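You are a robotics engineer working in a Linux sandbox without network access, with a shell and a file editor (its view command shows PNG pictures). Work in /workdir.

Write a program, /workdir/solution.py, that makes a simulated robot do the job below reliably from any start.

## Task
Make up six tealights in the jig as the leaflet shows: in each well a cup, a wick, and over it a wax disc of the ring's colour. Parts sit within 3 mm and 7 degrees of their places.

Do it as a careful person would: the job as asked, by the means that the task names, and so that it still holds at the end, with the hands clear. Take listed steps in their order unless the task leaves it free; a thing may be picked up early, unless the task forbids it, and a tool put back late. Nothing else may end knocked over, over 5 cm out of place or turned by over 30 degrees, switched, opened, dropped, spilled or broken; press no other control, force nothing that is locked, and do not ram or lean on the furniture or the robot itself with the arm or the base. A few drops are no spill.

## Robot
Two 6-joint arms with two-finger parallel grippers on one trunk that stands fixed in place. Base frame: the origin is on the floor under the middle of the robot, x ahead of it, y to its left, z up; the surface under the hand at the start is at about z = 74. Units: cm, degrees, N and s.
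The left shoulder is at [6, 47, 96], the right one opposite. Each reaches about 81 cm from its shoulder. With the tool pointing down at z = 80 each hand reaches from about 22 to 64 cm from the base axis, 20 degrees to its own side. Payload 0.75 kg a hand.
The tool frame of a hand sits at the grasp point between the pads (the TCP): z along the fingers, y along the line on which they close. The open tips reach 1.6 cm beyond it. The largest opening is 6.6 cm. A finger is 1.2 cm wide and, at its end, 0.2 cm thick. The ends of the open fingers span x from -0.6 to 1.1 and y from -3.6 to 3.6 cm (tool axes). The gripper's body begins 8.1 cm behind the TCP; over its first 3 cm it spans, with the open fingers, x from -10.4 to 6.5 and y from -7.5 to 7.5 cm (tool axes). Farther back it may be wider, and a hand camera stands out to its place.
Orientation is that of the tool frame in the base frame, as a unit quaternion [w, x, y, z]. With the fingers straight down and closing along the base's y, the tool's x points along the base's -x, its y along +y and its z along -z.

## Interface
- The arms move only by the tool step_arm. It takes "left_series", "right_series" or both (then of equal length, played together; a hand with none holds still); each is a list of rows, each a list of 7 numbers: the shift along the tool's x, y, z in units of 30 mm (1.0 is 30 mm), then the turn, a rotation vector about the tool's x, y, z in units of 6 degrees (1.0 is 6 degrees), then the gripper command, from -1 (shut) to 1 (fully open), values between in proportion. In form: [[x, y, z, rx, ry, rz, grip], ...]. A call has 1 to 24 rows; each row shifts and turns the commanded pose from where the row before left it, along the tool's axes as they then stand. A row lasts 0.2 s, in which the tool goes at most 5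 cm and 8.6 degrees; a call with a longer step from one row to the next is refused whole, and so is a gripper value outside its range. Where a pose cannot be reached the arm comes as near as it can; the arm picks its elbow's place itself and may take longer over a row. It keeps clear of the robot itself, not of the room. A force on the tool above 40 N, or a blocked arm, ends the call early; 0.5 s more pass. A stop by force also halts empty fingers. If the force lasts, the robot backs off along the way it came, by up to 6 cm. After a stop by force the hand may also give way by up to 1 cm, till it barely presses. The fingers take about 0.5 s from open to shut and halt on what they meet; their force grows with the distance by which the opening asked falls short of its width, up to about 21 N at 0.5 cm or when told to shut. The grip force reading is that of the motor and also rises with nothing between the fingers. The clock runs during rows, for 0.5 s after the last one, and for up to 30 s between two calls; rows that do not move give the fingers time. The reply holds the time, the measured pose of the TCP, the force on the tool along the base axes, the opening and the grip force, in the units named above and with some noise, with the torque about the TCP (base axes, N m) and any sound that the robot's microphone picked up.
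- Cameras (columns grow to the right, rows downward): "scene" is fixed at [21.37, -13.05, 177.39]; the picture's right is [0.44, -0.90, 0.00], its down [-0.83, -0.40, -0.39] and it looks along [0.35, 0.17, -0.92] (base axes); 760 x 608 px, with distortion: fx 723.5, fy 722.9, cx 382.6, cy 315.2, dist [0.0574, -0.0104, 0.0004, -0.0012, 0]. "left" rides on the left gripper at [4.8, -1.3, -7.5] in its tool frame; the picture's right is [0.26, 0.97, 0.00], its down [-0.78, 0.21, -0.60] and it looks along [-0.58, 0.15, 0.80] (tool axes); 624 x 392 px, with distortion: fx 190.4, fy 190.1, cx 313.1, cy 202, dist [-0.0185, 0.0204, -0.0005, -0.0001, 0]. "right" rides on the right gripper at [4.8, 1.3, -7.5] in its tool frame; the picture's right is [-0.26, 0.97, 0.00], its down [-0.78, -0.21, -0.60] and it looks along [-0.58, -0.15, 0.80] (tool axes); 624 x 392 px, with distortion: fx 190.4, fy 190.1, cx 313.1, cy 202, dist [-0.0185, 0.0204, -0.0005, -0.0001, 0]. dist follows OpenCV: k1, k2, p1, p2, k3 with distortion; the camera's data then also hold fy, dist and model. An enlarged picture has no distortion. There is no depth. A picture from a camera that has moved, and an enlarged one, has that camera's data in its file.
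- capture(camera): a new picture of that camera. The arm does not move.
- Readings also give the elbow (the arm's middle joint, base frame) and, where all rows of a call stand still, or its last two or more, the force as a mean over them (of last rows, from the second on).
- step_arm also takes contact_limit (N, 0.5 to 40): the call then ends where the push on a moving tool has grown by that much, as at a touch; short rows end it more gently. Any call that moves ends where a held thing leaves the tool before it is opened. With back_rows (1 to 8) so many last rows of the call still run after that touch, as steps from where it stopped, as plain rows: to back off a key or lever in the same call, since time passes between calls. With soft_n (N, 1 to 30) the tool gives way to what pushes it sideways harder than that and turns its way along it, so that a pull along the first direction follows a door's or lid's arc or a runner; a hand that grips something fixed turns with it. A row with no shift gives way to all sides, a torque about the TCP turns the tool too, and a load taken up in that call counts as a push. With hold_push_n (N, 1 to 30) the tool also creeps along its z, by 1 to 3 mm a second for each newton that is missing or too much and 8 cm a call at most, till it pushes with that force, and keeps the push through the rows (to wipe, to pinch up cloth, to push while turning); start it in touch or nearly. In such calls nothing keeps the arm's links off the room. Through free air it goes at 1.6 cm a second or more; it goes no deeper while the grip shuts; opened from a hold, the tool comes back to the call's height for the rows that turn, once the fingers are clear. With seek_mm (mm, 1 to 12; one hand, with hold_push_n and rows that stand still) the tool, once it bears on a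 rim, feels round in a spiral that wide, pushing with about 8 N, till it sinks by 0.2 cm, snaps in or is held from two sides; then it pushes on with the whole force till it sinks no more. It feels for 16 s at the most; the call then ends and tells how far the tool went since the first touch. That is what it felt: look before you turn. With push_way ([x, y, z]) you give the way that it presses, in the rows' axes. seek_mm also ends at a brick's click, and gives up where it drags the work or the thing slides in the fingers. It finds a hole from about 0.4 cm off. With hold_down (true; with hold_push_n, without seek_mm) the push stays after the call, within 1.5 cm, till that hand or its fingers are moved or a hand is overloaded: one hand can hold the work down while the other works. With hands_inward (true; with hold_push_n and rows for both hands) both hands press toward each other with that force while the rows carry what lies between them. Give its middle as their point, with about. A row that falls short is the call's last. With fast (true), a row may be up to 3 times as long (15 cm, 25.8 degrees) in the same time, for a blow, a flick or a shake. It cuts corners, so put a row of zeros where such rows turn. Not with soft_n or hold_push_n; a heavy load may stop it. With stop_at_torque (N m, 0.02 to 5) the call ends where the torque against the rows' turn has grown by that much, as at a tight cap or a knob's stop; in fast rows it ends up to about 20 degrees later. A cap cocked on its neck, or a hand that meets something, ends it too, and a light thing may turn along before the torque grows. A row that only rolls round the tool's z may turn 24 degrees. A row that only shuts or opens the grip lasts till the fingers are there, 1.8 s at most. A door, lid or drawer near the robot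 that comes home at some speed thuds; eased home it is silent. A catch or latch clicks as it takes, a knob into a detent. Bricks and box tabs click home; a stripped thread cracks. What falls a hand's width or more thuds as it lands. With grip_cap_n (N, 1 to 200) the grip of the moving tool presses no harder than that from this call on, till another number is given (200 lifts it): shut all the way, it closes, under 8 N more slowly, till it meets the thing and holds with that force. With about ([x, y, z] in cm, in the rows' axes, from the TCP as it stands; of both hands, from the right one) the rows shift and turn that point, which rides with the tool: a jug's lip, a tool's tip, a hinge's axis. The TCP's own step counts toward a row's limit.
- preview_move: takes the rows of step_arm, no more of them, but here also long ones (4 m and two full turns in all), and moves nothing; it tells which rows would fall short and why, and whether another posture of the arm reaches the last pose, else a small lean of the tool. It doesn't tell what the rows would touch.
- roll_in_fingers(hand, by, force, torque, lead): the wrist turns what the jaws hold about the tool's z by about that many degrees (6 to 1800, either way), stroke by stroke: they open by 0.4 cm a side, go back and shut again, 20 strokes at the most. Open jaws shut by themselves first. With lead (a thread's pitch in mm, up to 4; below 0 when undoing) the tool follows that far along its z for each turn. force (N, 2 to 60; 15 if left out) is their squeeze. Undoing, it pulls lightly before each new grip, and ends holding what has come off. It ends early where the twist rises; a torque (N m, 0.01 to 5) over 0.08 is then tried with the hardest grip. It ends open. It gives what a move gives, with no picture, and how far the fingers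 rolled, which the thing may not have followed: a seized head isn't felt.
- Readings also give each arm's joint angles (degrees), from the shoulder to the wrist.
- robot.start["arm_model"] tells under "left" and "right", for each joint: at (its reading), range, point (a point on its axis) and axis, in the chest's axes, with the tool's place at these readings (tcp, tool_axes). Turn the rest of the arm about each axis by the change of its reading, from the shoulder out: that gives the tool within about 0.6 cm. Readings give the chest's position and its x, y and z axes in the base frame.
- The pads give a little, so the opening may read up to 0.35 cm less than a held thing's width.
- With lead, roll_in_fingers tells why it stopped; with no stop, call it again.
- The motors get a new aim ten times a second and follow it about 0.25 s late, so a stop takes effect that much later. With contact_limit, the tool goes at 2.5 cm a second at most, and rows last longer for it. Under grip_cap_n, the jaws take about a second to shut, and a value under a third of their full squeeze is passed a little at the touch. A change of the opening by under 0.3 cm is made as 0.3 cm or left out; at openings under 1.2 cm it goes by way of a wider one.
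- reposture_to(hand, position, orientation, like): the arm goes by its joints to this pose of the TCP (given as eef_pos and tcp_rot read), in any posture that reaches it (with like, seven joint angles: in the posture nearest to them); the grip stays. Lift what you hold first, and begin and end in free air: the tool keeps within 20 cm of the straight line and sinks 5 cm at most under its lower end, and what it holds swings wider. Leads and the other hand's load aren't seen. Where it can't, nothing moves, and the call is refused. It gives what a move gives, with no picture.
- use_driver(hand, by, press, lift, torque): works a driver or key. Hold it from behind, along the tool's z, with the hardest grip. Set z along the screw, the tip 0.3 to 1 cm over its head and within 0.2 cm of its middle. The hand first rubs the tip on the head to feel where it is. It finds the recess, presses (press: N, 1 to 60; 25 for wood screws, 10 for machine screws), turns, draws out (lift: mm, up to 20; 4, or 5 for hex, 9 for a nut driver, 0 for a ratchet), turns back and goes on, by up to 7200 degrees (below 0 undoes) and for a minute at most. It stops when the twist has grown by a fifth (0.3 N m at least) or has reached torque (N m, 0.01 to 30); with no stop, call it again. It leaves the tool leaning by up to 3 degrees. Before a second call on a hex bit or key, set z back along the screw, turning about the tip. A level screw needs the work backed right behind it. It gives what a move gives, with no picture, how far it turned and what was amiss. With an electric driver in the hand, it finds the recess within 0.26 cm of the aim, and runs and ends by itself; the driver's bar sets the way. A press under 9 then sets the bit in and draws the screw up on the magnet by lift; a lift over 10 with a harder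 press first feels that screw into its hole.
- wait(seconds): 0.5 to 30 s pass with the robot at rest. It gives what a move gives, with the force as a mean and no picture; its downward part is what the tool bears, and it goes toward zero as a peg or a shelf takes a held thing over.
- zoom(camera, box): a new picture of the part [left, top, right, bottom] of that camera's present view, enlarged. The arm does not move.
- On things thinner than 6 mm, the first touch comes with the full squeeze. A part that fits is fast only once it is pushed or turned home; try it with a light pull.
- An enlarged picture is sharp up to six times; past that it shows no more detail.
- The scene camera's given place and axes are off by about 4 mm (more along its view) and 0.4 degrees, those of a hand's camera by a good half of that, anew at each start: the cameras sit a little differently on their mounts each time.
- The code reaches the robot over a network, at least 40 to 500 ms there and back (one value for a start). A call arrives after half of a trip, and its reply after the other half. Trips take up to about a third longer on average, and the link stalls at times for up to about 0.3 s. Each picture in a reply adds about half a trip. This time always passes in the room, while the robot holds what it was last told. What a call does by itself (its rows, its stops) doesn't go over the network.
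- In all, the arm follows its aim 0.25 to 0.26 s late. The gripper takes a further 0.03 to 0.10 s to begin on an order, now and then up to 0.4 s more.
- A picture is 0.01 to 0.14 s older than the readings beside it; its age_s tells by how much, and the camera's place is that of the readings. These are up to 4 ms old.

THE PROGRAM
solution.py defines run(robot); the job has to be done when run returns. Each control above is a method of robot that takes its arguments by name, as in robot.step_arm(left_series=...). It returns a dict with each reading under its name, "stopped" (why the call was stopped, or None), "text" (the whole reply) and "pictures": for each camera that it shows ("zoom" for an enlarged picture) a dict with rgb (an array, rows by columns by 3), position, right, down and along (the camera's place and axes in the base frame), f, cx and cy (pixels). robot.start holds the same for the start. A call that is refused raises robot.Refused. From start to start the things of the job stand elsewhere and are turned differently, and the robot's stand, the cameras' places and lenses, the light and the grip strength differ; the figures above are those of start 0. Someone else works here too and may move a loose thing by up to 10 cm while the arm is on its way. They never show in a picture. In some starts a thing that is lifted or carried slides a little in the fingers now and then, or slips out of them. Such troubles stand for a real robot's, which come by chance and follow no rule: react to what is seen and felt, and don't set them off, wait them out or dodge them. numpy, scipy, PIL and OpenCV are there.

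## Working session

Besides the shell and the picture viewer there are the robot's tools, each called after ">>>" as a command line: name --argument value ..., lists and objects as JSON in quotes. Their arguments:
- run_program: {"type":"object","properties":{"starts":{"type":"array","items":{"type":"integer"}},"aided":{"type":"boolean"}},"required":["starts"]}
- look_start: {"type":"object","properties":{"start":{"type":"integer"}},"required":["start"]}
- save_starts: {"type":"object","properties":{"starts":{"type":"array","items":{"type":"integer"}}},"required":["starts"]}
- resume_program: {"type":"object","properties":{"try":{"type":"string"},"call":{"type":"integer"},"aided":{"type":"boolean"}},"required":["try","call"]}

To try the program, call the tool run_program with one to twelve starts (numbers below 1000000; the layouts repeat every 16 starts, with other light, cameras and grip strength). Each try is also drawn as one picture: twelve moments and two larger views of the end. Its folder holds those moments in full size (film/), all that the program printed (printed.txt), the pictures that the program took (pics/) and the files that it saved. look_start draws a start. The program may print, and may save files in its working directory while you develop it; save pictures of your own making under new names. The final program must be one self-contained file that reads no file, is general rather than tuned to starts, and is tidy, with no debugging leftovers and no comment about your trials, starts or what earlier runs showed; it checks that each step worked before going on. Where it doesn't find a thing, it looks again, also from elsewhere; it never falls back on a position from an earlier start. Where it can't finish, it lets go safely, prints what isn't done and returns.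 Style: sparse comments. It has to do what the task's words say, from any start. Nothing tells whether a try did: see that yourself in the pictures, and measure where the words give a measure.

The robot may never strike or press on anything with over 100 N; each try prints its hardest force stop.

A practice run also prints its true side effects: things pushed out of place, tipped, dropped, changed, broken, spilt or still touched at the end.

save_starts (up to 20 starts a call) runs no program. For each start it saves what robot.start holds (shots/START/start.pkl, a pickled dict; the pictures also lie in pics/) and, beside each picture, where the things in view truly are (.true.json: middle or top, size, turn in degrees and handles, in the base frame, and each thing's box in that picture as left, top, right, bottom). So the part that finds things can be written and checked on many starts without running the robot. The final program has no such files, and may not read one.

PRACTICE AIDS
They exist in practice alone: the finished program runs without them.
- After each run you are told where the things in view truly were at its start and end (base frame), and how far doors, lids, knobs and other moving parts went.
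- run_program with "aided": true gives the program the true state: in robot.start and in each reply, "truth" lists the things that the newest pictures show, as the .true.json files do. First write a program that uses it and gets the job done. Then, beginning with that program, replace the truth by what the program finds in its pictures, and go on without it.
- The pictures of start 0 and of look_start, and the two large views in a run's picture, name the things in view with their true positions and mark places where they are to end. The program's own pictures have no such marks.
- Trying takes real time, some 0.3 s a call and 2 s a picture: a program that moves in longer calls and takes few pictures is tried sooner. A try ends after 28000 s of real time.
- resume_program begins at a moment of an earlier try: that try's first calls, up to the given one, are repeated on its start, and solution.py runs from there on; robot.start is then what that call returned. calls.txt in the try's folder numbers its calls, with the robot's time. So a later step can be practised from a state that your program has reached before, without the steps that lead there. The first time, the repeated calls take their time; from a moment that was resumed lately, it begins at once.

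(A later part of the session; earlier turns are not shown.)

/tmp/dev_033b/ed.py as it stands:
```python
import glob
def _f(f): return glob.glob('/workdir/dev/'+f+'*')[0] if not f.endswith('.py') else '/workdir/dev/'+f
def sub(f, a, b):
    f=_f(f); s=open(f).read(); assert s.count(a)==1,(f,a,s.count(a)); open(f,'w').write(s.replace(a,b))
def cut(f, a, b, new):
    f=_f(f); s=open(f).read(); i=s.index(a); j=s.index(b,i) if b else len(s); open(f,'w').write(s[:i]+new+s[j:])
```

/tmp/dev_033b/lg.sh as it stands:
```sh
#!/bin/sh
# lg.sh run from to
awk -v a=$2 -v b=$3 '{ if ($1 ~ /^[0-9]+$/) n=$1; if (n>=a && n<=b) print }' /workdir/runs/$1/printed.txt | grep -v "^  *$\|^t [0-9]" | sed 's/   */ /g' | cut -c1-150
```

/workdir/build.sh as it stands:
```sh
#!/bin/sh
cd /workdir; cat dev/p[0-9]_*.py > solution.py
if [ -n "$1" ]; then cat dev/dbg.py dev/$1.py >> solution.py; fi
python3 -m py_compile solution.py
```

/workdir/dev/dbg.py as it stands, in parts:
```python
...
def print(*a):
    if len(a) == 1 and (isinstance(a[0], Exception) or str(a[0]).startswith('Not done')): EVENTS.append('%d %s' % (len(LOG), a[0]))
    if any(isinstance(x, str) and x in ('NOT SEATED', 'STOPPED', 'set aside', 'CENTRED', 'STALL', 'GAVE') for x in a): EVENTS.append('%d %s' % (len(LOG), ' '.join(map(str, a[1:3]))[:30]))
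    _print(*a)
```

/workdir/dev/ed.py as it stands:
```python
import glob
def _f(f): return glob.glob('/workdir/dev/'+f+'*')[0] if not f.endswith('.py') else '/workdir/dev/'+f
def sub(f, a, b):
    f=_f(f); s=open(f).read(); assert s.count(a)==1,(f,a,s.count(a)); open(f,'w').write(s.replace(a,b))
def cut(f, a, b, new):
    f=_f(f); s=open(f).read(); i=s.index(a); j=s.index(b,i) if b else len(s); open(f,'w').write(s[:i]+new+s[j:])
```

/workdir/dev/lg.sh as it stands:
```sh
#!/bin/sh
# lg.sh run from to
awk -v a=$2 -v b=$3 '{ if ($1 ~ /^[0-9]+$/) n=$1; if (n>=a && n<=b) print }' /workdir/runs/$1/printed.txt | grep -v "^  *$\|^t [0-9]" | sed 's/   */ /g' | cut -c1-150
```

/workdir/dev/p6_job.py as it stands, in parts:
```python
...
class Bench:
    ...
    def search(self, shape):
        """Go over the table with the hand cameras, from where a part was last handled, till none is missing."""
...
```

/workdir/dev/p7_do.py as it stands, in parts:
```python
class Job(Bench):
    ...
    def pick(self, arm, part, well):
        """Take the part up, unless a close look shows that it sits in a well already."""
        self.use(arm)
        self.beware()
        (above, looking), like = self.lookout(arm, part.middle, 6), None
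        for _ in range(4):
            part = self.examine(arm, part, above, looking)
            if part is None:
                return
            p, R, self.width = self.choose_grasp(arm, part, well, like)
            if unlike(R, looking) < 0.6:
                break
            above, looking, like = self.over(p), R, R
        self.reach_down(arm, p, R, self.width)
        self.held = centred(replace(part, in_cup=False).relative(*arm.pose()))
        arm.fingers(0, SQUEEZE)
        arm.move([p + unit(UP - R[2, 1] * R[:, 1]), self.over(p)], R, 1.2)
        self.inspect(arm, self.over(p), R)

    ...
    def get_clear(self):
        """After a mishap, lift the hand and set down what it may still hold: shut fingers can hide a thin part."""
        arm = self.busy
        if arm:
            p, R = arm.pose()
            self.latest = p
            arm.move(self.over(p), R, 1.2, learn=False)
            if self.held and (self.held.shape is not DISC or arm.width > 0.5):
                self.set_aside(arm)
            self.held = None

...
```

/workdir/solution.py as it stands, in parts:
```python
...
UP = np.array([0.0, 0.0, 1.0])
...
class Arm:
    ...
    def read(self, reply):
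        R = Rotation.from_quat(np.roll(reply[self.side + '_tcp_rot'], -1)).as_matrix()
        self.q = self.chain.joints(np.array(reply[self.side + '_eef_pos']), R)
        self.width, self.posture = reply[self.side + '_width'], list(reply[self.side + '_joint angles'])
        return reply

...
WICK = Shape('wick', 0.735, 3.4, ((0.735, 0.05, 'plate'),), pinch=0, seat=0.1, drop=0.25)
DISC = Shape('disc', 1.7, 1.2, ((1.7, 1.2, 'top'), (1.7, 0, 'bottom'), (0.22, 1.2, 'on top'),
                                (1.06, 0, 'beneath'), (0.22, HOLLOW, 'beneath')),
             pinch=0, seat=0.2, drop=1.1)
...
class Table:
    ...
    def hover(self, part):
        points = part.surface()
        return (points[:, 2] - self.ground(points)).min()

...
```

```bash
cd /workdir && cat dev/p6_job.py
```

```text
# ---------------------------------------------------------------- the job

class Lost(Exception):
    """A thing is not where it was expected, or cannot be handled there."""


class Bench:
    """What is known of the work place, and the ways of looking at it."""
    HOVER = TABLE + 7.2

    def __init__(self, robot):
        self.arms, self.busy = [Arm(robot, side) for side in ('left', 'right')], None
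        self.scene, self.jig, self.table = Scene(robot), Jig(), None
        self.loose, self.doubted, self.colours, self.searched_in_vain = [], [], [], []
        self.white = {}  # the redness of cream to the camera of each arm, and (under None) to the scene camera
        self.stacks, self.visits, self.latest = [{} for _ in Jig.WELLS], [], None

    @property
    def placed(self):
        return [part.carried(self.jig.p, self.jig.R) for stack in self.stacks for part in stack.values()]

    def use(self, arm):
        if self.busy not in (None, arm):
            self.busy.park()
        self.busy = arm

    def nearest_arm(self, p):
        return min(self.arms, key=lambda arm: norm(p - arm.chain.shoulder))

    def lookout(self, arm, target, height):
        """The handiest pose at that height over the target in which the tool points at it, or as near it as can be."""
        for shortfall in range(0, 20, 2):
            aim = target + shortfall * unit((arm.chain.shoulder - target) * [1, 1, 0])
            R = leans(arm, aim)
            p = aim + R[..., 2] * height / R[:, 2:, 2]
            cost = strain(arm, p, R) + 10 * np.maximum(1 - self.table.room(p, R, [OPEN]), 0)
            if cost.min() < 20:
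                return p[cost.argmin()], R[cost.argmin()]
        raise Lost('a place is out of reach')

    def fit_jig(self, view, p, R, extra=(), **options):
        for part in [part.carried(p, R) for stack in self.stacks for part in stack.values()] + list(extra):
            view = view.without(part.surface(), 0.1)
        return self.jig.fit([view], p, R, **options)

    def find_jig(self):
        """Find the jig with the scene camera, which the first sight of it also sets level."""
        self.use(None)
        middle, first = np.array([46, 0, TABLE]), self.jig.p is None
        view = self.scene.look(cube(middle, np.array([28, 30, 0])))
        p, R, _ = self.jig.search(view, middle, 22, rad(np.arange(-90, 90, 1.5)) + (0 if first else self.jig.yaw))
        view = self.scene.look(cube(p, np.array([11, 11, 0])))
        p, R, quality = self.fit_jig(view, p, R)
        if quality < 0.25:
            raise Lost('the jig is not in sight')
        if first:
            rings = ring_redness(view, p, R)
            self.white[None] = np.median(rings)
            self.colours = [colour_name(ring - self.white[None]) for ring in rings]
            p, R = self.scene.level(p, R, Jig.TOP)
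        self.jig.place(np.r_[p[:2], Jig.TOP], R)

    def sight_jig(self, arm, reach, twist):
        """The jig's pose as the hand camera sees it, and that view."""
        view = arm.look(self.jig.bounds(1 + reach / 2))
        p, R, spans = self.jig.p, self.jig.R, (0.4, 0.25, 0.12, 0.06, 0.04)
        if reach:
            p, R, _ = self.jig.search(view, p, reach, self.jig.yaw + rad(np.arange(-twist, twist + 1)))
            spans = (0.8, 0.6) + spans
        p, R, quality = self.fit_jig(view, p, R, spans=spans)
        return (p, R, view) if quality > 0.3 else None

    def calibrate(self, arm, count):
        """Fit the arm's model to views of the jig from postures that differ widely."""
        self.use(arm)
        self.beware()
        arm.sightings, arm.opening, rings = [], OPEN, []
        R = (leans(arm, self.jig.p, 36)[:, None] @ about(2, rad([-90, -45, 0, 45, 90]))).reshape(-1, 3, 3)
        p = self.jig.p - 10 * R[..., 2]
        cost = np.where(self.table.room(p, R, [OPEN]) > 3, strain(arm, p, R), np.inf)
        q, k = arm.solve(p, R) * [2, 2, 2, 1, 1, 0.5], cost.argmin()
        novelty = np.where(cost < cost[k] + 0.25 * count, np.inf, 0)
        for _ in range(2 * count):
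            arm.travel(p[k], R[k])
            sight = self.sight_jig(arm, 4 if len(arm.sightings) < 3 else 2, 8)
            if sight:
                place, axes, view = sight
                spin = self.jig.R @ axes.T
                arm.sightings.append((arm.q, self.jig.p + spin @ (view.position - place), spin @ view.axes))
                arm.calibrate()
                rings.append(ring_redness(view, place, axes))
                self.white[arm] = np.median(rings)
            if len(arm.sightings) == count:
                return
            novelty = np.minimum(novelty, norm(q - q[k], axis=1))
            k = novelty.argmax()
        raise Lost('the hand camera does not find the jig')

    def sift(self, view, centre, reach, axes):
        """The parts that a view shows near the centre. Upright ones are sought apart: many lines pass for a wick."""
        def grounded(guesses, least):
            parts = [self.table.rest(guess, view.position) for guess in guesses if guess.score > least]
            return [self.table.rest(refine(part, [view], stiffness=(4, 4, 400, 30, 30, 30)), view.position)
                    for part in parts if self.table.may_hold(part.p)]

        found, few = [], int(0.7 * reach)
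        for shape in axes:
            guesses = match(shape, axes[shape][:1], [view], centre, reach, few) \
                + match(shape, axes[shape][1:], [view], centre, reach, int((2.5 if shape is WICK else 1.5) * reach))
            fits = grounded(guesses, 0.4 if shape is WICK else 0.15)
            for fit in distinct(fits)[:few]:
                if shape is CUP and 0.2 < fit.score < 0.6:  # its rim looks alike whichever way it leans
                    fits += grounded(match(CUP, cone((20, 12)), [view], fit.middle, 1.2, 5), 0.15)
            found += [self.coloured(fit, view) for fit in fits if fit.score > 0.35 and self.credible(fit, view)]
        return found

    def credible(self, part, view):
        in_well = self.well_under(part) is not None
        return plausible(part, view, self.table.on_mat(part), in_well) and not self.bare_well(part, view)

    def bare_well(self, part, view):
        """Whether what has the outline of a cup is an empty well, with a floor no brighter than the jig's top."""
        well, out = self.well_under(part), heading(np.arange(32) * np.pi / 16)
        if part.shape is not CUP or well is None:
            return False
        floor = view.colour(self.jig.wells[well] - Jig.DEPTH * UP + np.reshape([0.4, 0.8, 1.2], (3, 1, 1)) * out)
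        top = view.colour(self.jig.wells[well] + 3 * out[None])
        return np.percentile(floor[..., 1], 90) + 5 < 1.5 * (np.median(top[..., 1]) + 5)

    def well_under(self, part):
        distance = norm((self.jig.wells - part.middle)[:, :2], axis=1)
        return distance.argmin() if distance.min() < 2.6 else None

    def coloured(self, part, view):
        if part.shape is DISC:
            return replace(part, colour=colour_name(redness(face(part, view)) - self.white[self.busy]))
        return part

    def adopt(self, found):
        """Keep the likeliest sightings, as many of each kind as are still to be placed."""
        found = [replace(part, score=part.score - 0.15 * self.doubts(part.middle))
                 for part in found if not self.accounted(part)]
        found, self.loose = distinct([part for part in found if part.score > 0.22] + self.loose), []
        for part in found:
            kin = [other for other in self.loose if (other.shape, other.colour) == (part.shape, part.colour)]
            if len(kin) < len(self.wells_for(part)):
                self.loose.append(part)

    def doubts(self, p):
        """How often something has gone wrong at this point."""
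        return sum(norm(p - spot) < 1.5 for spot in self.doubted)

    def accounted(self, part):
        """Whether a sighting is only that of something already placed, or of the well itself."""
        well = self.well_under(part)
        if well is None:
            return False
        if part.shape is WICK and part.tilt > 12:
            return part.score < 0.5
        return part.shape in self.stacks[well] or part.score < 0.55 or (
            part.shape is DISC and (DISC, well) not in self.visits and part.middle[2] < Jig.TOP + 0.5)

    def lacking(self, shape):
        return [well for well, stack in enumerate(self.stacks) if shape not in stack]

    def wells_for(self, part):
        return [well for well in self.lacking(part.shape) if part.colour in ('', self.colours[well])]

    def missing(self, shape):
        """Whether fewer parts of this kind are surely in sight than are still to be placed."""
        return sum(part.shape is shape and part.score > 0.45 for part in self.loose) < len(self.lacking(shape))

    def survey(self):
        """Find the jig and, if any is unaccounted for, the parts."""
        self.find_jig()
        if self.table is None:
            self.table = Table(self.scene.look(cube(np.array([52, 0, TABLE]), np.array([24, 56, 0]))), self.jig)
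        if any(map(self.missing, SHAPES)):
            centres = [np.array([x, y, TABLE + 1.5]) for x, y in product((31, 48, 65), np.arange(-42.5, 45, 17))]
            self.adopt([part for centre in centres for part in
                        self.sift(self.scene.look(cube(centre, np.array([11, 11, 1.5]))), centre, 12.5, USUAL)])

    def wanted(self, shape):
        """Each loose part of this kind with each well that it could go into."""
        return [(part, well) for part in self.loose if part.shape is shape for well in self.wells_for(part)]

    def search(self, shape):
        """Go over the table with the hand cameras, from where a part was last handled, till none is missing."""
        spots = [np.array([x, y, TABLE + 1.5]) for x, y in product(range(24, 75, 10), range(-50, 51, 10))]
        spots = sorted([*self.jig.wells, *filter(self.table.may_hold, spots)], key=lambda p: norm(p - self.latest))
        axes = {shape: np.vstack([RESTING[shape], LEANING[shape]])}
        self.beware()
        for centre in [part.middle for part in self.loose if part.shape is shape and part.score <= 0.45] + spots:
            arm = self.nearest_arm(centre + [0, 15 * np.sign(self.latest[1]), 0])
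            self.use(arm)
            arm.opening = OPEN
            arm.travel(*self.lookout(arm, centre, 11), 86)
            found = self.sift(arm.look(cube(centre, np.array([9, 9, 1]))), centre, 7.5, axes)
            self.adopt([part for part in found if part.score - self.table.oddness(part) > 0.5])
            if self.wanted(shape) and not self.missing(shape):
                return
        self.searched_in_vain.append(shape)
        self.table.scope += 6
        raise Lost(f'a {shape.name} is not in sight')

    def identify(self, part, views):
        """The part's pose as the views show it, near where it was."""
        shape, well, spans = part.shape, self.well_under(part), (0.2, 0.15, 0.1, 0.06)
        in_cup = well is not None and CUP in self.stacks[well] and shape is WICK
        fits = [refine(replace(part, in_cup=in_cup), views, spans)]
        for axes, count, gives in ((RESTING[shape], 3, (1e6, 10)), (LEANING[shape], 6, (10,))):
            guesses = match(shape, axes, views, part.middle, 2.5, count, in_cup)
            if count == 3:
                guesses += [self.table.rest(match(shape, axes, [view], part.middle, 2.5, 1, in_cup)[0], view.position)
                            for view in views]
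            guesses += [guess.flipped() for guess in guesses if shape is DISC]
            fits += [refine(guess, views, spans, (4, 4, 4, give, give, 10)) for guess, give in product(guesses, gives)]
        fits = [fit for fit in fits if fit.score > 0.35 and self.table.hover(fit) > -0.5
                and any(self.credible(fit, view) for view in views)
                and all(norm(fit.middle - other.middle) > 1 for other in self.loose if other.score > 0.7)]
        if not fits:
            self.doubted.append(part.middle)
            raise Lost(f'no {shape.name} there')
        best = max(fits, key=lambda fit: self.merit(fit, views))
        return replace(best, colour=part.colour, score=max(best.score, 0.5))

    def merit(self, part, views):
        ends = np.mean([ends_show(part, view) for view in views]) if part.shape is WICK else 1
        return part.score - 0.3 * (1 - ends) - self.table.oddness(part)

    def look_twice(self, arm, part, p, R):
        """Views of a part past the open fingers, from two places to either side of the pose."""
        self.table.beware(self.table.heights(self.loose + self.placed + [part]))
        side = unit(R[:, 1] * [1, 1, 0])
        steps = np.array(list(product(np.arange(-7, 8), (-4, -2.5, -1, 0.5, 2), (0, 2))))
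        places, turned = p + steps @ [side, np.cross(UP, side), UP], np.tile(R, (len(steps), 1, 1))
        seen = arm.sight.shows((np.vstack([part.surface()[::3], cube(part.middle, 1.3)]) - places[:, None]) @ R)
        cost = 10 * (1 - seen.mean(1)) + 0.02 * dot(steps, steps) + 0.2 * abs(steps[:, 1] + 1) \
            + 5 * np.maximum(1 - self.table.room(places, turned, [OPEN]), 0) + 100 * ~arm.reaches(places, R)
        cost = cost + cost[:, None] + 0.6 * np.maximum(7 - abs(steps[:, 0] - steps[:, :1]), 0)
        arm.opening, views = OPEN, []
        for place in sorted(places[list(np.unravel_index(cost.argmin(), cost.shape))], key=lambda a: -norm(a - p)):
            self.go(arm, place, R)
            views.append(arm.look(cube(part.middle, 3.2)))
        return views

    def go(self, arm, p, R):
        """Move on at hovering height, or higher for a long way or a turn."""
        here, turned = arm.pose()
        arm.travel(p, R, self.HOVER + 3 * (norm(here - p) > 10 or norm(rotvec(R @ turned.T)) > 0.3))

    def seat(self, shape, well):
        """The part as it is to sit in the well: a wick or disc goes by the cup."""
        centre = self.stacks[well][CUP].p if CUP in self.stacks[well] else Jig.WELLS[well]
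        return Part(shape, np.r_[centre[:2], shape.seat - Jig.DEPTH], np.eye(3)).carried(self.jig.p, self.jig.R)

    def in_seat(self, seat, views):
        """The best fit of a part in this seat or, for a disc, cocked in the cup over it."""
        spans = (0.2, 0.14, 0.09, 0.06)
        if seat.shape is not DISC:
            stiffness = (4, 4, 1e3 if seat.shape is WICK else 4, 10, 10, 10)
            return refine(replace(seat, in_cup=seat.shape is WICK), views, spans, stiffness)
        level = [refine(replace(seat, p=seat.p - 0.05 * UP + shift), views, spans, (4, 4, 4, 1e5, 1e5, 10))
                 for shift in np.vstack([0 * UP, 0.12 * cone((90, 4))])]
        cocked = [refine(guess, views, spans)
                  for guess in match(DISC, cone((0, 1), (10, 8), (22, 12)), views, seat.middle + 0.6 * UP, 1, 4)]
        return max(level + [fit for fit in cocked if fit.middle[2] > seat.middle[2] + 0.25], key=lambda fit: fit.score)

    def next_well(self, part):
        """The well under the part, if such a part is the next to go into it."""
        well = self.well_under(part)
        return well if well in self.wells_for(part) and len(self.stacks[well]) == SHAPES.index(part.shape) else None

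    def claim(self, part, views):
        """Count the part as placed if the views show it seated in the well under it."""
        shape, well = part.shape, self.next_well(part)
        if well is None:
            return False
        seat = self.seat(shape, well)
        fit = replace(self.in_seat(seat, views), colour=part.colour)
        offset = fit.middle - seat.middle
        if fit.score < (0.25 if shape is WICK else 0.45) or all(self.bare_well(fit, view) for view in views):
            return False
        if shape is DISC and not any(self.credible(fit, view) for view in views):
            return False
        if fit.tilt > 5 or abs(offset[2]) > 0.22 or norm(offset[:2]) > (0.35 if shape is DISC else 0.22):
            return False
        self.stacks[well][shape] = fit.relative(self.jig.p, self.jig.R)
        return True

    def audit(self):
        """Strike out the tealights that the scene camera does not show."""
        self.find_jig()
        view = self.scene.look(self.jig.bounds(1))
        for stack, colour in zip(self.stacks, self.colours):
            disc = stack[DISC].carried(self.jig.p, self.jig.R) if DISC in stack else None
            if disc and not (self.coloured(disc, view).colour == colour and plausible(disc, view, False, False)):
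                del stack[DISC]

    def beware(self, well=None, shift=0.0, others=()):
        """Set the obstacles for the hand, but for the wick of that well."""
        placed = [part.carried(self.jig.p, self.jig.R) for k, stack in enumerate(self.stacks)
                  for part in stack.values() if k != well or part.shape is CUP]
        self.table.beware(self.table.heights([*self.loose, *placed, *others]) + shift)
```

```bash
cd /workdir && cat > /tmp/q.py <<'E'
import glob,re
rows=[]
for f in sorted(glob.glob('/workdir/runs/0[56]*/printed.txt')):
    L=[re.sub(' +',' ',l.strip()) for l in open(f)]
    for i,l in enumerate(L):
        if 'settle' in l and '(0.1, 0.06, 6)' in l and i>2 and 'ident <wick' in L[i-2]:
            m=re.search(r't(\d+)@.* hover (\S+)',L[i-2])
            if int(m[1])>60:
                nxt=L[i+1] if i+1<len(L) else ''
                ok='held' in nxt and 'STOPPED' not in nxt and 'not in the fingers' not in (L[i+2] if i+2<len(L) else '')
                kind='FACE' if 'FACE' in L[i-1] else 'DIA' if 'DIA' in L[i-1] else 'stem'
                rows.append((kind,float(m[2]),ok,f.split('/')[-2],L[i-1].split('grasp')[1][:110],l.split('settle')[1][:20],nxt[-16:]))
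for r in sorted(rows): print(*r)
E
python3 /tmp/q.py
```

```text
FACE -0.17 True 066_start115  left FACE tilt 39 beta 105 [0.35 0.14 1.86] q [-35. 15. -40. 30. 31. -48.] room [-0.26]  [ 1.3 -1.6 3.8] (0. deg s0.71 w 0.00
FACE -0.12 True 066_start116  right FACE tilt 34 beta 120 [0.35 0.27 1.81] q [ 19. 11. -27. 28. 48. -76.] room [-0.4]  [2.2 1.4 4.8] (0.1, deg s0.51 w 0.00
FACE -0.08 True 058_start75  right FACE tilt 39 beta 105 [ 0.35 -0.14 1.86] q [ 38. 12. -32. -32. 39. 46.] room [0.07]  [0.4 0.1 0.5] (0.1, deg s0.72 w 0.01
FACE -0.06 True 065_start99  left FACE tilt 39 beta 105 [0.35 0.14 1.86] q [-35. 15. -39. 30. 31. -47.] room [-0.26]  [ 0.1 -0.1 3.1] (0. deg s0.72 w 0.00
FACE -0.0 True 065_start100  right FACE tilt 34 beta 120 [0.35 0.27 1.81] q [ 19. 11. -28. 28. 48. -76.] room [-0.4]  [1.4 0. 2.1] (0.1,  deg s0.61 w 0.02
FACE 0.03 True 066_start107  right FACE tilt 34 beta 120 [ 0.35 -0.28 1.81] q [ 31. 12. -29. 3. 41. 17.] room [-0.09]  [0.1 0.2 0.6] (0.1, deg s0.54 w 0.00
stem -0.29 True 065_start99  left tilt 42 beta 60 [ 0.91 -0. 2.14] q [ 3. 14. -39. -45. 65. -64.] room [-0.03]  [0.5 0.2 0.3] (0.1, deg s0.61 w 0.12
stem -0.22 True 065_start101  left tilt 21 beta 82 [ 1.48 -0. 1.67] q [ 1. 14. -32. -20. 65. -82.] room [-0.05]  [ 0.3 -0.9 -0.5] (0 deg s0.63 w 0.13
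stem -0.18 True 066_start115  left tilt 22 beta 82 [ 1.48 -0. 1.67] q [ -3. 20. -45. -23. 56. -80.] room [-0.08]  [0.4 0.8 0.2] (0.1, deg s0.54 w 0.16
stem -0.17 True 058_start75  left tilt 19 beta 120 [1.91 0. 0.54] q [-15. 16. -35. 6. 50. -16.] room [0.08]  [-0.4 0.3 -0.1] (0. deg s0.59 w 0.12
stem -0.17 True 065_start103  left tilt 11 beta 90 [1.5 0. 1.3] q [-43. 16. -35. 9. 82. 48.] room [0.01]  [0.4 0.3 0.8] (0.1, deg s0.73 w 0.08
stem -0.15 True 065_start92  left tilt 48 beta 53 [-1.08 0. 2.54] q [ 11. 22. -60. -47. 76. 133.] room [-0.05]  [0.6 0.4 1.5] (0.1, deg s0.53 w 0.11
stem -0.15 True 066_start107  right tilt 11 beta 90 [ 1.5 -0. 1.3] q [ 47. 17. -36. -11. 81. -44.] room [0.01]  [0.6 0.3 0.8] (0.1, deg s0.65 w 0.09
stem -0.13 True 058_start75  right tilt 11 beta 90 [ 1.5 -0. 1.3] q [ 47. 17. -36. -11. 81. -44.] room [0.01]  [0.9 0.2 1.2] (0.1, deg s0.60 w 0.13
stem -0.13 True 065_start95  left tilt 48 beta 53 [-1.08 0. 2.54] q [ 20. 26. -69. -50. 75. 133.] room [-0.05]  [1.2 0.8 1.3] (0.1, deg s0.54 w 0.13
stem -0.11 True 066_start105  right tilt 28 beta 128 [-1.73 0. 0.34] q [ 23. 11. -27. -2. 44. -152.] room [-0.17]  [ 0.8 -0.2 0.7] (0. deg s0.43 w 0.10
stem -0.11 True 066_start108  left tilt 41 beta 60 [ 1.26 -0. 2.34] q [ 9. 26. -63. -42. 71. -51.] room [0.04]  [ 0.7 -0.5 -0.4] (0 deg s0.60 w 0.16
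stem -0.09 True 058_start71  left tilt 11 beta 90 [1.5 0. 1.3] q [-43. 17. -35. 9. 82. 48.] room [0.01]  [-0.7 0.2 0.5] (0.1 deg s0.67 w 0.12
stem -0.06 True 058_start76  left tilt 41 beta 60 [ 1.26 -0. 2.34] q [ 9. 26. -64. -42. 71. -51.] room [0.04]  [ 0.7 -0.2 0.4] (0. deg s0.57 w 0.11
stem -0.06 True 058_start79  left tilt 48 beta 53 [-1.08 0. 2.54] q [ 20. 26. -69. -51. 75. 133.] room [-0.05]  [0.7 0.8 1.4] (0.1, deg s0.49 w 0.12
stem -0.06 True 066_start107  left tilt 19 beta 120 [1.91 0. 0.54] q [-15. 16. -35. 6. 50. -15.] room [0.08]  [-0.8 -0.2 0.1] (0. deg s0.59 w 0.12
stem -0.06 True 066_start107  right tilt 26 beta 75 [ 1.44 -0. 1.91] q [ 60. 35. -78. -22. 70. -34.] room [0.08]  [ 0.6 0.5 -0.2] (0. deg s0.51 w 0.12
stem -0.05 True 065_start99  left tilt 33 beta 68 [-0.92 -0. 1.72] q [ -70. 41. -93. 43. 52. -133.] room [-0.12]  [ 0.8 -0.2 1.6] (0. deg s0.71 w 0.09
stem -0.03 True 066_start105  right tilt 33 beta 68 [-1.31 0. 2.13] q [ 64. 39. -87. -29. 62. 140.] room [0.]  [0.5 1.9 1.5] (0.1, deg s0.63 w 0.10
stem -0.0 False 066_start115  left tilt 26 beta 75 [1.44 0. 1.91] q [-63. 35. -76. 21. 67. 35.] room [0.08]  [0.1 0.2 0. ] (0.1, the measured one
stem 0.0 True 066_start105  left tilt 41 beta 60 [ 1.26 -0. 2.34] q [ 4. 22. -56. -41. 70. -60.] room [0.04]  [-0. 0.3 0.2] (0.1, deg s0.53 w 0.10
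stem 0.01 True 058_start75  left tilt 33 beta 68 [-0.94 -0. 1.98] q [ -67. 43. -98. 38. 54. -140.] room [0.08]  [ 0. -0.4 -0. ] (0. deg s0.68 w 0.12
stem 0.01 True 065_start101  right tilt 11 beta 90 [1.5 0. 1.3] q [ 11. 43. -88. 14. 44. 95.] room [0.01]  [ 0.1 -0.3 0. ] (0. deg s0.67 w 0.08
stem 0.03 True 066_start116  right tilt 33 beta 68 [1.36 0. 2.13] q [ 33. 31. -72. 30. 74. 39.] room [0.06]  [-0.1 0.4 -0.4] (0. deg s0.38 w 0.09
stem 0.04 True 066_start111  left tilt 48 beta 53 [-1.08 0. 2.54] q [ 20. 26. -69. -50. 75. 133.] room [-0.05]  [0.4 0. 1. ] (0.1,  deg s0.50 w 0.08
stem 0.06 True 058_start75  right tilt 33 beta 68 [ 1.36 -0. 2.13] q [ 64. 35. -81. -29. 72. -35.] room [0.06]  [-0.2 -0.5 -0.2] (0 deg s0.34 w 0.11
stem 0.07 True 065_start100  right tilt 33 beta 68 [1.36 0. 2.13] q [ 32. 33. -76. 31. 72. 38.] room [0.06]  [ 0.6 -0.2 0.1] (0. deg s0.32 w 0.10
stem 0.1 True 066_start107  left tilt 26 beta 75 [1.44 0. 1.91] q [-61. 42. -91. 25. 57. 38.] room [0.08]  [ 0.4 -0.4 0.2] (0. deg s0.37 w 0.12
stem 0.12 False 066_start116  right tilt 26 beta 75 [1.44 0. 1.91] q [ 37. 34. -73. 20. 72. 31.] room [0.08]  [-0.3 0.2 0.1] (0.1 deg s0.16 w 0.00
stem 0.15 False 066_start115  left tilt 26 beta 75 [1.44 0. 1.91] q [-64. 36. -77. 22. 65. 38.] room [0.08]  [-0.7 -0.4 -0.6] (0 deg s0.15 w 0.00
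stem 0.15 True 066_start115  left tilt 26 beta 75 [1.44 0. 1.91] q [-64. 36. -77. 23. 65. 38.] room [0.08]  [ 0.4 -0.2 0.2] (0. deg s0.28 w 0.12
stem 0.18 False 066_start115  left tilt 26 beta 75 [1.44 0. 1.91] q [-64. 36. -77. 22. 65. 38.] room [0.08]  [ 0.6 0.7 -0.4] (0. deg s0.11 w 0.00
stem 0.2 False 066_start115  left tilt 26 beta 75 [1.44 0. 1.91] q [-64. 36. -77. 22. 65. 38.] room [0.08]  [0. 0.1 0.6] (0.1,  deg s0.08 w 0.00
```

```bash
cd /workdir && cp -r dev bak/dev_066 && cat > /tmp/q.py <<'E'
exec(open('/workdir/dev/ed.py').read())
sub('p7_do',"""            if part is None:
                return
            p, R, self.width""","""            if part is None:
                return
            if part.shape is WICK and part.tilt > 60:  # there is so little to grip that it is safer to aim low
                part = replace(part, p=part.p - np.clip(self.table.hover(part) + 0.05, 0, 0.25) * UP)
            p, R, self.width""")
sub('p7_do',"""            if self.held and (self.held.shape is not DISC or arm.width > 0.5):
""","""            if self.held and (self.held.shape is not DISC or arm.width > 0.5):
                self.tried.append(p)
""")
E
python3 /tmp/q.py && awk 'length>120 {print FILENAME": "FNR}' dev/p?_*.py; ./build.sh e14 && python3 -c "import ast;ast.parse(open('/workdir/solution.py').read())" && diff bak/dev_066/p7_do.py dev/p7_do.py; sh dev/lg.sh 066_start105 0 900 | grep -B7 -A3 "not in the fingers" | cut -c1-150; sh dev/lg.sh 066_start111 220 232
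```

```text
98a99,100
>             if part.shape is WICK and part.tilt > 60:  # there is so little to grip that it is safer to aim low
>                 part = replace(part, p=part.p - np.clip(self.table.hover(part) + 0.05, 0, 0.25) * UP)
355a358
>                 self.tried.append(p)
 52 262 cal right 8 [ 43. 39. -64. 35. 63. -121.] rms mm 0.18 deg 0.07
 53 275 cal right 9 [ 71. 39. -62. -24. 64. 113.] rms mm 0.19 deg 0.07
 54 279 cal right 10 [ 59. 57. -97. 2. 18. 44.] rms mm 0.18 deg 0.07
 56 292 ident <cup [53.94 30.6 75.03] t0@143 s0.50> hover 0.13
 57 292 grasp left tilt 0 beta 0 [ 0.08 -1.8 2.3 ] q [-18. 33. -65. 4. 61. -7.] room [0.58]
 57 300 settle [-0.3 0. -0.4] (0.1, 0.06, 6) [-7.1, 3.1, 2.7]
 59 307 held [ 0.06 -1.8 2.25] beta 0 d [ 0. -0. -0.] 0.0 deg s0.03 w 0.00
the cup is not in the fingers as it was
 60 320 settle [0.3 0.1 0.4] (0.3, 0.08, 4) [-4.0, 4.3, -1.2]
no cup there
 82 335 survey [34.65 0.09 76.2 ] 77.46 [6, 6, 6] [6, 6, 6]
--
 176 726 set aside
 178 747 ident <wick [ 59.29 -39.83 74.45] t40@-91 s0.66> hover -0.02
 179 747 grasp right tilt 2 beta 38 [-1. -0. 2.58] q [ 5. 29. -57. 4. 60. -85.] room [0.43]
 181 758 ident <wick [ 59.24 -39.82 74.52] t42@-90 s0.61> hover 0.03
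 182 758 grasp right tilt 4 beta 38 [-1. -0. 2.58] q [ 5. 29. -57. 6. 60. -88.] room [0.37]
 182 768 settle [0. 0.1 0. ] (0.1, 0.06, 6) [2.0, 0.9, -1.0]
 184 775 held [-0.32 -0. 2.81] beta 13 d [ 0.67 -0. 0.24] 24.1 deg s0.27 w 0.13
the wick is not in the fingers as it was
 185 789 settle [-0. 0.9 0.1] (0.3, 0.08, 4) [-1.8, -1.5, 3.5]
 187 797 ident <wick [ 32.53 -18.83 73.88] t0@34 s0.73> hover -0.12
 188 797 set aside
--
 417 1716 DIP 3 [0.9 2.6 0. ] depth 0.31 [-2.3, -5.0, 2.5]
 418 1716 firm d [ 0.03 0. -0.02] 1.5 deg s0.67 w 3.34
 421 1724 SEATED 4 <disc [39.3 5.83 75.73] t0@120 s0.74> off [ 0.01 -0.01 -0.05]
 422 1740 stroke [28.37 3.57 76.22] [ 0.86 -0.51] 6.00 False from [34.66 0.08 76.22] 77.48
 423 1757 stroke [33.13 -1.03 76.2 ] [ 0.96 -0.28] 4.50 False from [39.76 -2.93 76.2 ] 73.95
 424 1775 stroke [35.26 -7.77 76.2 ] [ 1. -0.04] 6.00 False from [43.85 -4.39 76.2 ] 69.92
 425 1789 stroke [ 40.72 -10.08 76.24] [0.98 0.19] 1.50 False from [48.32 -4.85 76.24] 82.96
white [ 0.01 0.01 -0. ] t 1797 placed 18 events: 60 the cup is not in the fingers as it was; 62 no cup there; 176 SA; 185 the wick is not in the finge
 221 1141 held [0.56 0.02 2.86] beta 27 d [-0.01 0. -0.01] 1.5 deg s0.61 w 0.13
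 223 1141 jig d [-0.01 -0.02 0.01] -0.00 deg q0.89
 223 1146 settle [ 1.2 -1.4 -1.8] (0.3, 0.5, 3) [-6.0, -8.5, 2.4]
 223 1166 settle [ 0. -0.9 -1.4] (0.05, 0.08, 12) [2.7, 3.3, -0.7]
 225 1175 SEATED 4 <wick [40.25 -1.11 75.67] t0@86 s0.58> off [ 0.01 -0.14 0.01]
 228 1183 ident <rdisc [ 47.54 -25.58 74.92] t0@160 s0.92> hover 0.02
 229 1183 grasp right tilt 0 beta 0 [ 0. -0. 2.1] q [ 29. 39. -76. -5. 53. -4.] room [0.38]
 229 1199 settle [-0.3 -0.4 -0.9] (0.1, 0.06, 6) [-10.4, -5.8, 2.2]
 229 1205 STOPPED stopped in row 10 (right hand): the held thing left the tool; the commanded pose is now the measured one
stopped in row 10 (right hand): the held thing left the tool; the commanded pose is now the measured one
```

>>> run_program --starts '[115,116]'

```text
start 115: the program ran to its end; ended at 1559 s after 967 calls; force stops 0; side effects: none; picture: runs/067_start115/film.png
truly, at the start (base frame, cm): tealight jig middle [56.7, -4.0, 75.1], turned 180.0 degrees; tealight cup middle [45.8, 30.9, 75.6], turned -90.0 degrees; wick middle [65.8, 37.2, 74.4], turned -148.0 degrees; cream wax disc middle [58.2, -20.0, 75.5], turned 164.0 degrees; tealight cup middle [41.5, 11.9, 75.3], turned -83.0 degrees; wick middle [66.8, 10.8, 74.4], turned -146.0 degrees; red wax disc middle [49.0, -21.1, 75.5], turned -92.0 degrees; tealight cup middle [62.0, 12.3, 75.4], turned 71.0 degrees; wick middle [60.1, 34.2, 76.6], turned 172.0 degrees; green wax disc middle [55.5, -31.1, 75.5], turned -100.0 degrees; tealight cup middle [55.7, 32.2, 75.6], turned 10.0 degrees; wick middle [59.7, -28.7, 76.6], turned 174.0 degrees; red wax disc middle [63.1, -34.2, 75.5], turned -113.0 degrees; tealight cup middle [66.7, 28.0, 75.6], turned 53.0 degrees;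 wick middle [66.1, -39.1, 76.6], turned 109.0 degrees; green wax disc middle [66.9, -17.4, 75.3], turned 14.0 degrees
truly, at the end (base frame, cm): tealight jig middle [55.7, -4.8, 75.1], turned 174.0 degrees; tealight cup middle [49.4, -1.0, 76.3], turned -134.0 degrees; wick middle [55.9, -1.6, 77.4], turned -130.0 degrees; cream wax disc middle [62.5, -2.3, 76.3], turned -159.0 degrees; tealight cup middle [56.0, -1.6, 76.3], turned -62.0 degrees; wick middle [62.4, -2.3, 77.4], turned 45.0 degrees; red wax disc middle [61.8, -8.8, 76.3], turned -68.0 degrees; tealight cup middle [61.9, -8.8, 76.3], turned 57.0 degrees; wick middle [49.4, -1.1, 77.4], turned 140.0 degrees; green wax disc middle [55.3, -8.1, 76.3], turned -57.0 degrees; tealight cup middle [48.8, -7.5, 76.3], turned -47.0 degrees; wick middle [48.8, -7.5, 77.4], turned -98.0 degrees; red wax disc middle [55.9, -1.6, 76.3], turned -58.0 degrees; tealight cup middle [55.3, -8.2, 76.3], turned 23.0 degrees; wick middle [55.2, -8.2, 77.4], turned 173.0 degrees; green wax disc middle [49.4, -1.0, 76.3], turned 140.0 degrees
 75.72] t0@59 s0.78> off [ 0.01 -0.04 -0.07]
 382  1483 stroke [25.22  6.37 76.23] [ 0.88 -0.47] 6.00 False from [34.34 -0.8  76.23] -9.78
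 383  1500 stroke [28.39 -0.49 76.2 ] [ 0.82 -0.57] 6.00 False from [38.15 -3.43 76.2 ] -16.75
 384  1518 stroke [32.82 -7.96 76.21] [1.   0.09] 6.00 False from [43.68 -6.17 76.21] -12.71
 385  1535 stroke [38.23 -6.92 76.17] [ 0.88 -0.48] 6.00 False from [48.76 -6.07 76.17] -10.51
 386  1550 stroke [ 50.25 -14.09  76.14] [0.31 0.95] 3.75 False from [54.34 -7.2  76.14] -0.13
                                                                                                                                                                                                                                                                                                                                                                                                                                                                                                                                                                                                                                                                                                                                                                                                                                                                                                                                                                                                                                                                                                                                                                                                                                                                                                                                                                                                                                                                                                                                                                                                                                                                                                                                                                                                                                                                                                                                                                            
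white [-0.02  0.02  0.  ] t 1559 placed 18 events: 174 SA; 225 SA; 237 SA; 362 SA

start 116: the program ran to its end; ended at 3502 s after 1766 calls; force stops 0; side effects: none; picture: runs/067_start116/film.png
truly, at the start (base frame, cm): tealight jig middle [46.2, -2.8, 75.1], turned -2.0 degrees; tealight cup middle [48.0, 40.9, 75.4], turned 144.0 degrees; wick middle [68.6, 37.9, 75.7], turned 162.0 degrees; cream wax disc middle [54.7, -23.3, 75.5], turned -88.0 degrees; tealight cup middle [47.3, 29.0, 75.6], turned 90.0 degrees; wick middle [62.8, 16.6, 75.7], turned 167.0 degrees; red wax disc middle [46.2, -17.4, 75.5], turned -167.0 degrees; tealight cup middle [47.3, 22.0, 75.6], turned 90.0 degrees; wick middle [59.3, 34.1, 76.6], turned 164.0 degrees; green wax disc middle [58.7, -30.1, 75.5], turned 114.0 degrees; tealight cup middle [64.2, 34.3, 75.6], turned 73.0 degrees; wick middle [62.5, -25.6, 76.6], turned -175.0 degrees; red wax disc middle [67.3, -32.4, 75.5], turned -131.0 degrees; tealight cup middle [60.0, 28.1, 75.6], turned -16.0 degrees; wick middle [48.7, -29.6, 76.6], turned -155.0 degrees; green wax disc middle [52.6, -14.8, 75.5], turned 112.0 degrees
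truly, at the end (base frame, cm): tealight jig middle [46.1, -4.0, 75.1], turned -1.0 degrees; tealight cup middle [39.5, -0.5, 76.3], turned 95.0 degrees; wick middle [46.0, -0.7, 77.4], turned 113.0 degrees; cream wax disc middle [32.4, -16.3, 74.6], turned -66.0 degrees; tealight cup middle [46.1, -0.7, 76.3], turned 70.0 degrees; wick middle [52.7, -1.0, 77.4], turned 169.0 degrees; red wax disc middle [45.9, -7.2, 76.3], turned -135.0 degrees; tealight cup middle [39.4, -7.1, 76.3], turned 66.0 degrees; wick middle [39.5, -0.5, 77.4], turned 127.0 degrees; green wax disc middle [52.5, -7.4, 76.3], turned 156.0 degrees; tealight cup middle [52.6, -7.4, 76.3], turned 44.0 degrees; wick middle [45.9, -7.2, 77.4], turned -128.0 degrees; red wax disc middle [39.5, -0.6, 76.3], turned -57.0 degrees; tealight cup middle [46.0, -7.2, 76.3], turned -37.0 degrees; wick middle [39.3, -7.0, 77.4], turned -133.0 degrees; green wax disc middle [46.1, -0.7, 76.3], turned 157.0 degrees
 their disc.
                                                                                                                                                                                                                                                                                                                                                                                                                                                                                                                                                                                                                                                                                                                                                                                                                                                                                                                                                                                                                                                                                                                                                                                                                                                                                                                                                                                                                                                   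                                                                                                                                                                                                                                                                                                                                                                                                                                                                                                                         
white [ 0.04 -0.01  0.  ] t 3501 placed 16 events: 213 STOPPED stopped in row 3 (righ; 213 stopped in row 3 (right hand): the held thing left the tool; the commanded pose is now the measured one; 249 SA; 261 SA; 330 GAVE d; 331 the disc has swung in the fingers; 334 SA; 409 NS 5; 410 the wick no longer stands in its place; 413 SA; 418 NS 5; 419 no wick there; 495 a wick is not in sight; 518 no wick there; 600 a wick is not in sight; 683 a wick is not in sight; 766 a wick is not in sight; 772 Not done: 1 of the wells lack their wick.; 772 Not done: 1 of the wells lack their disc.
```

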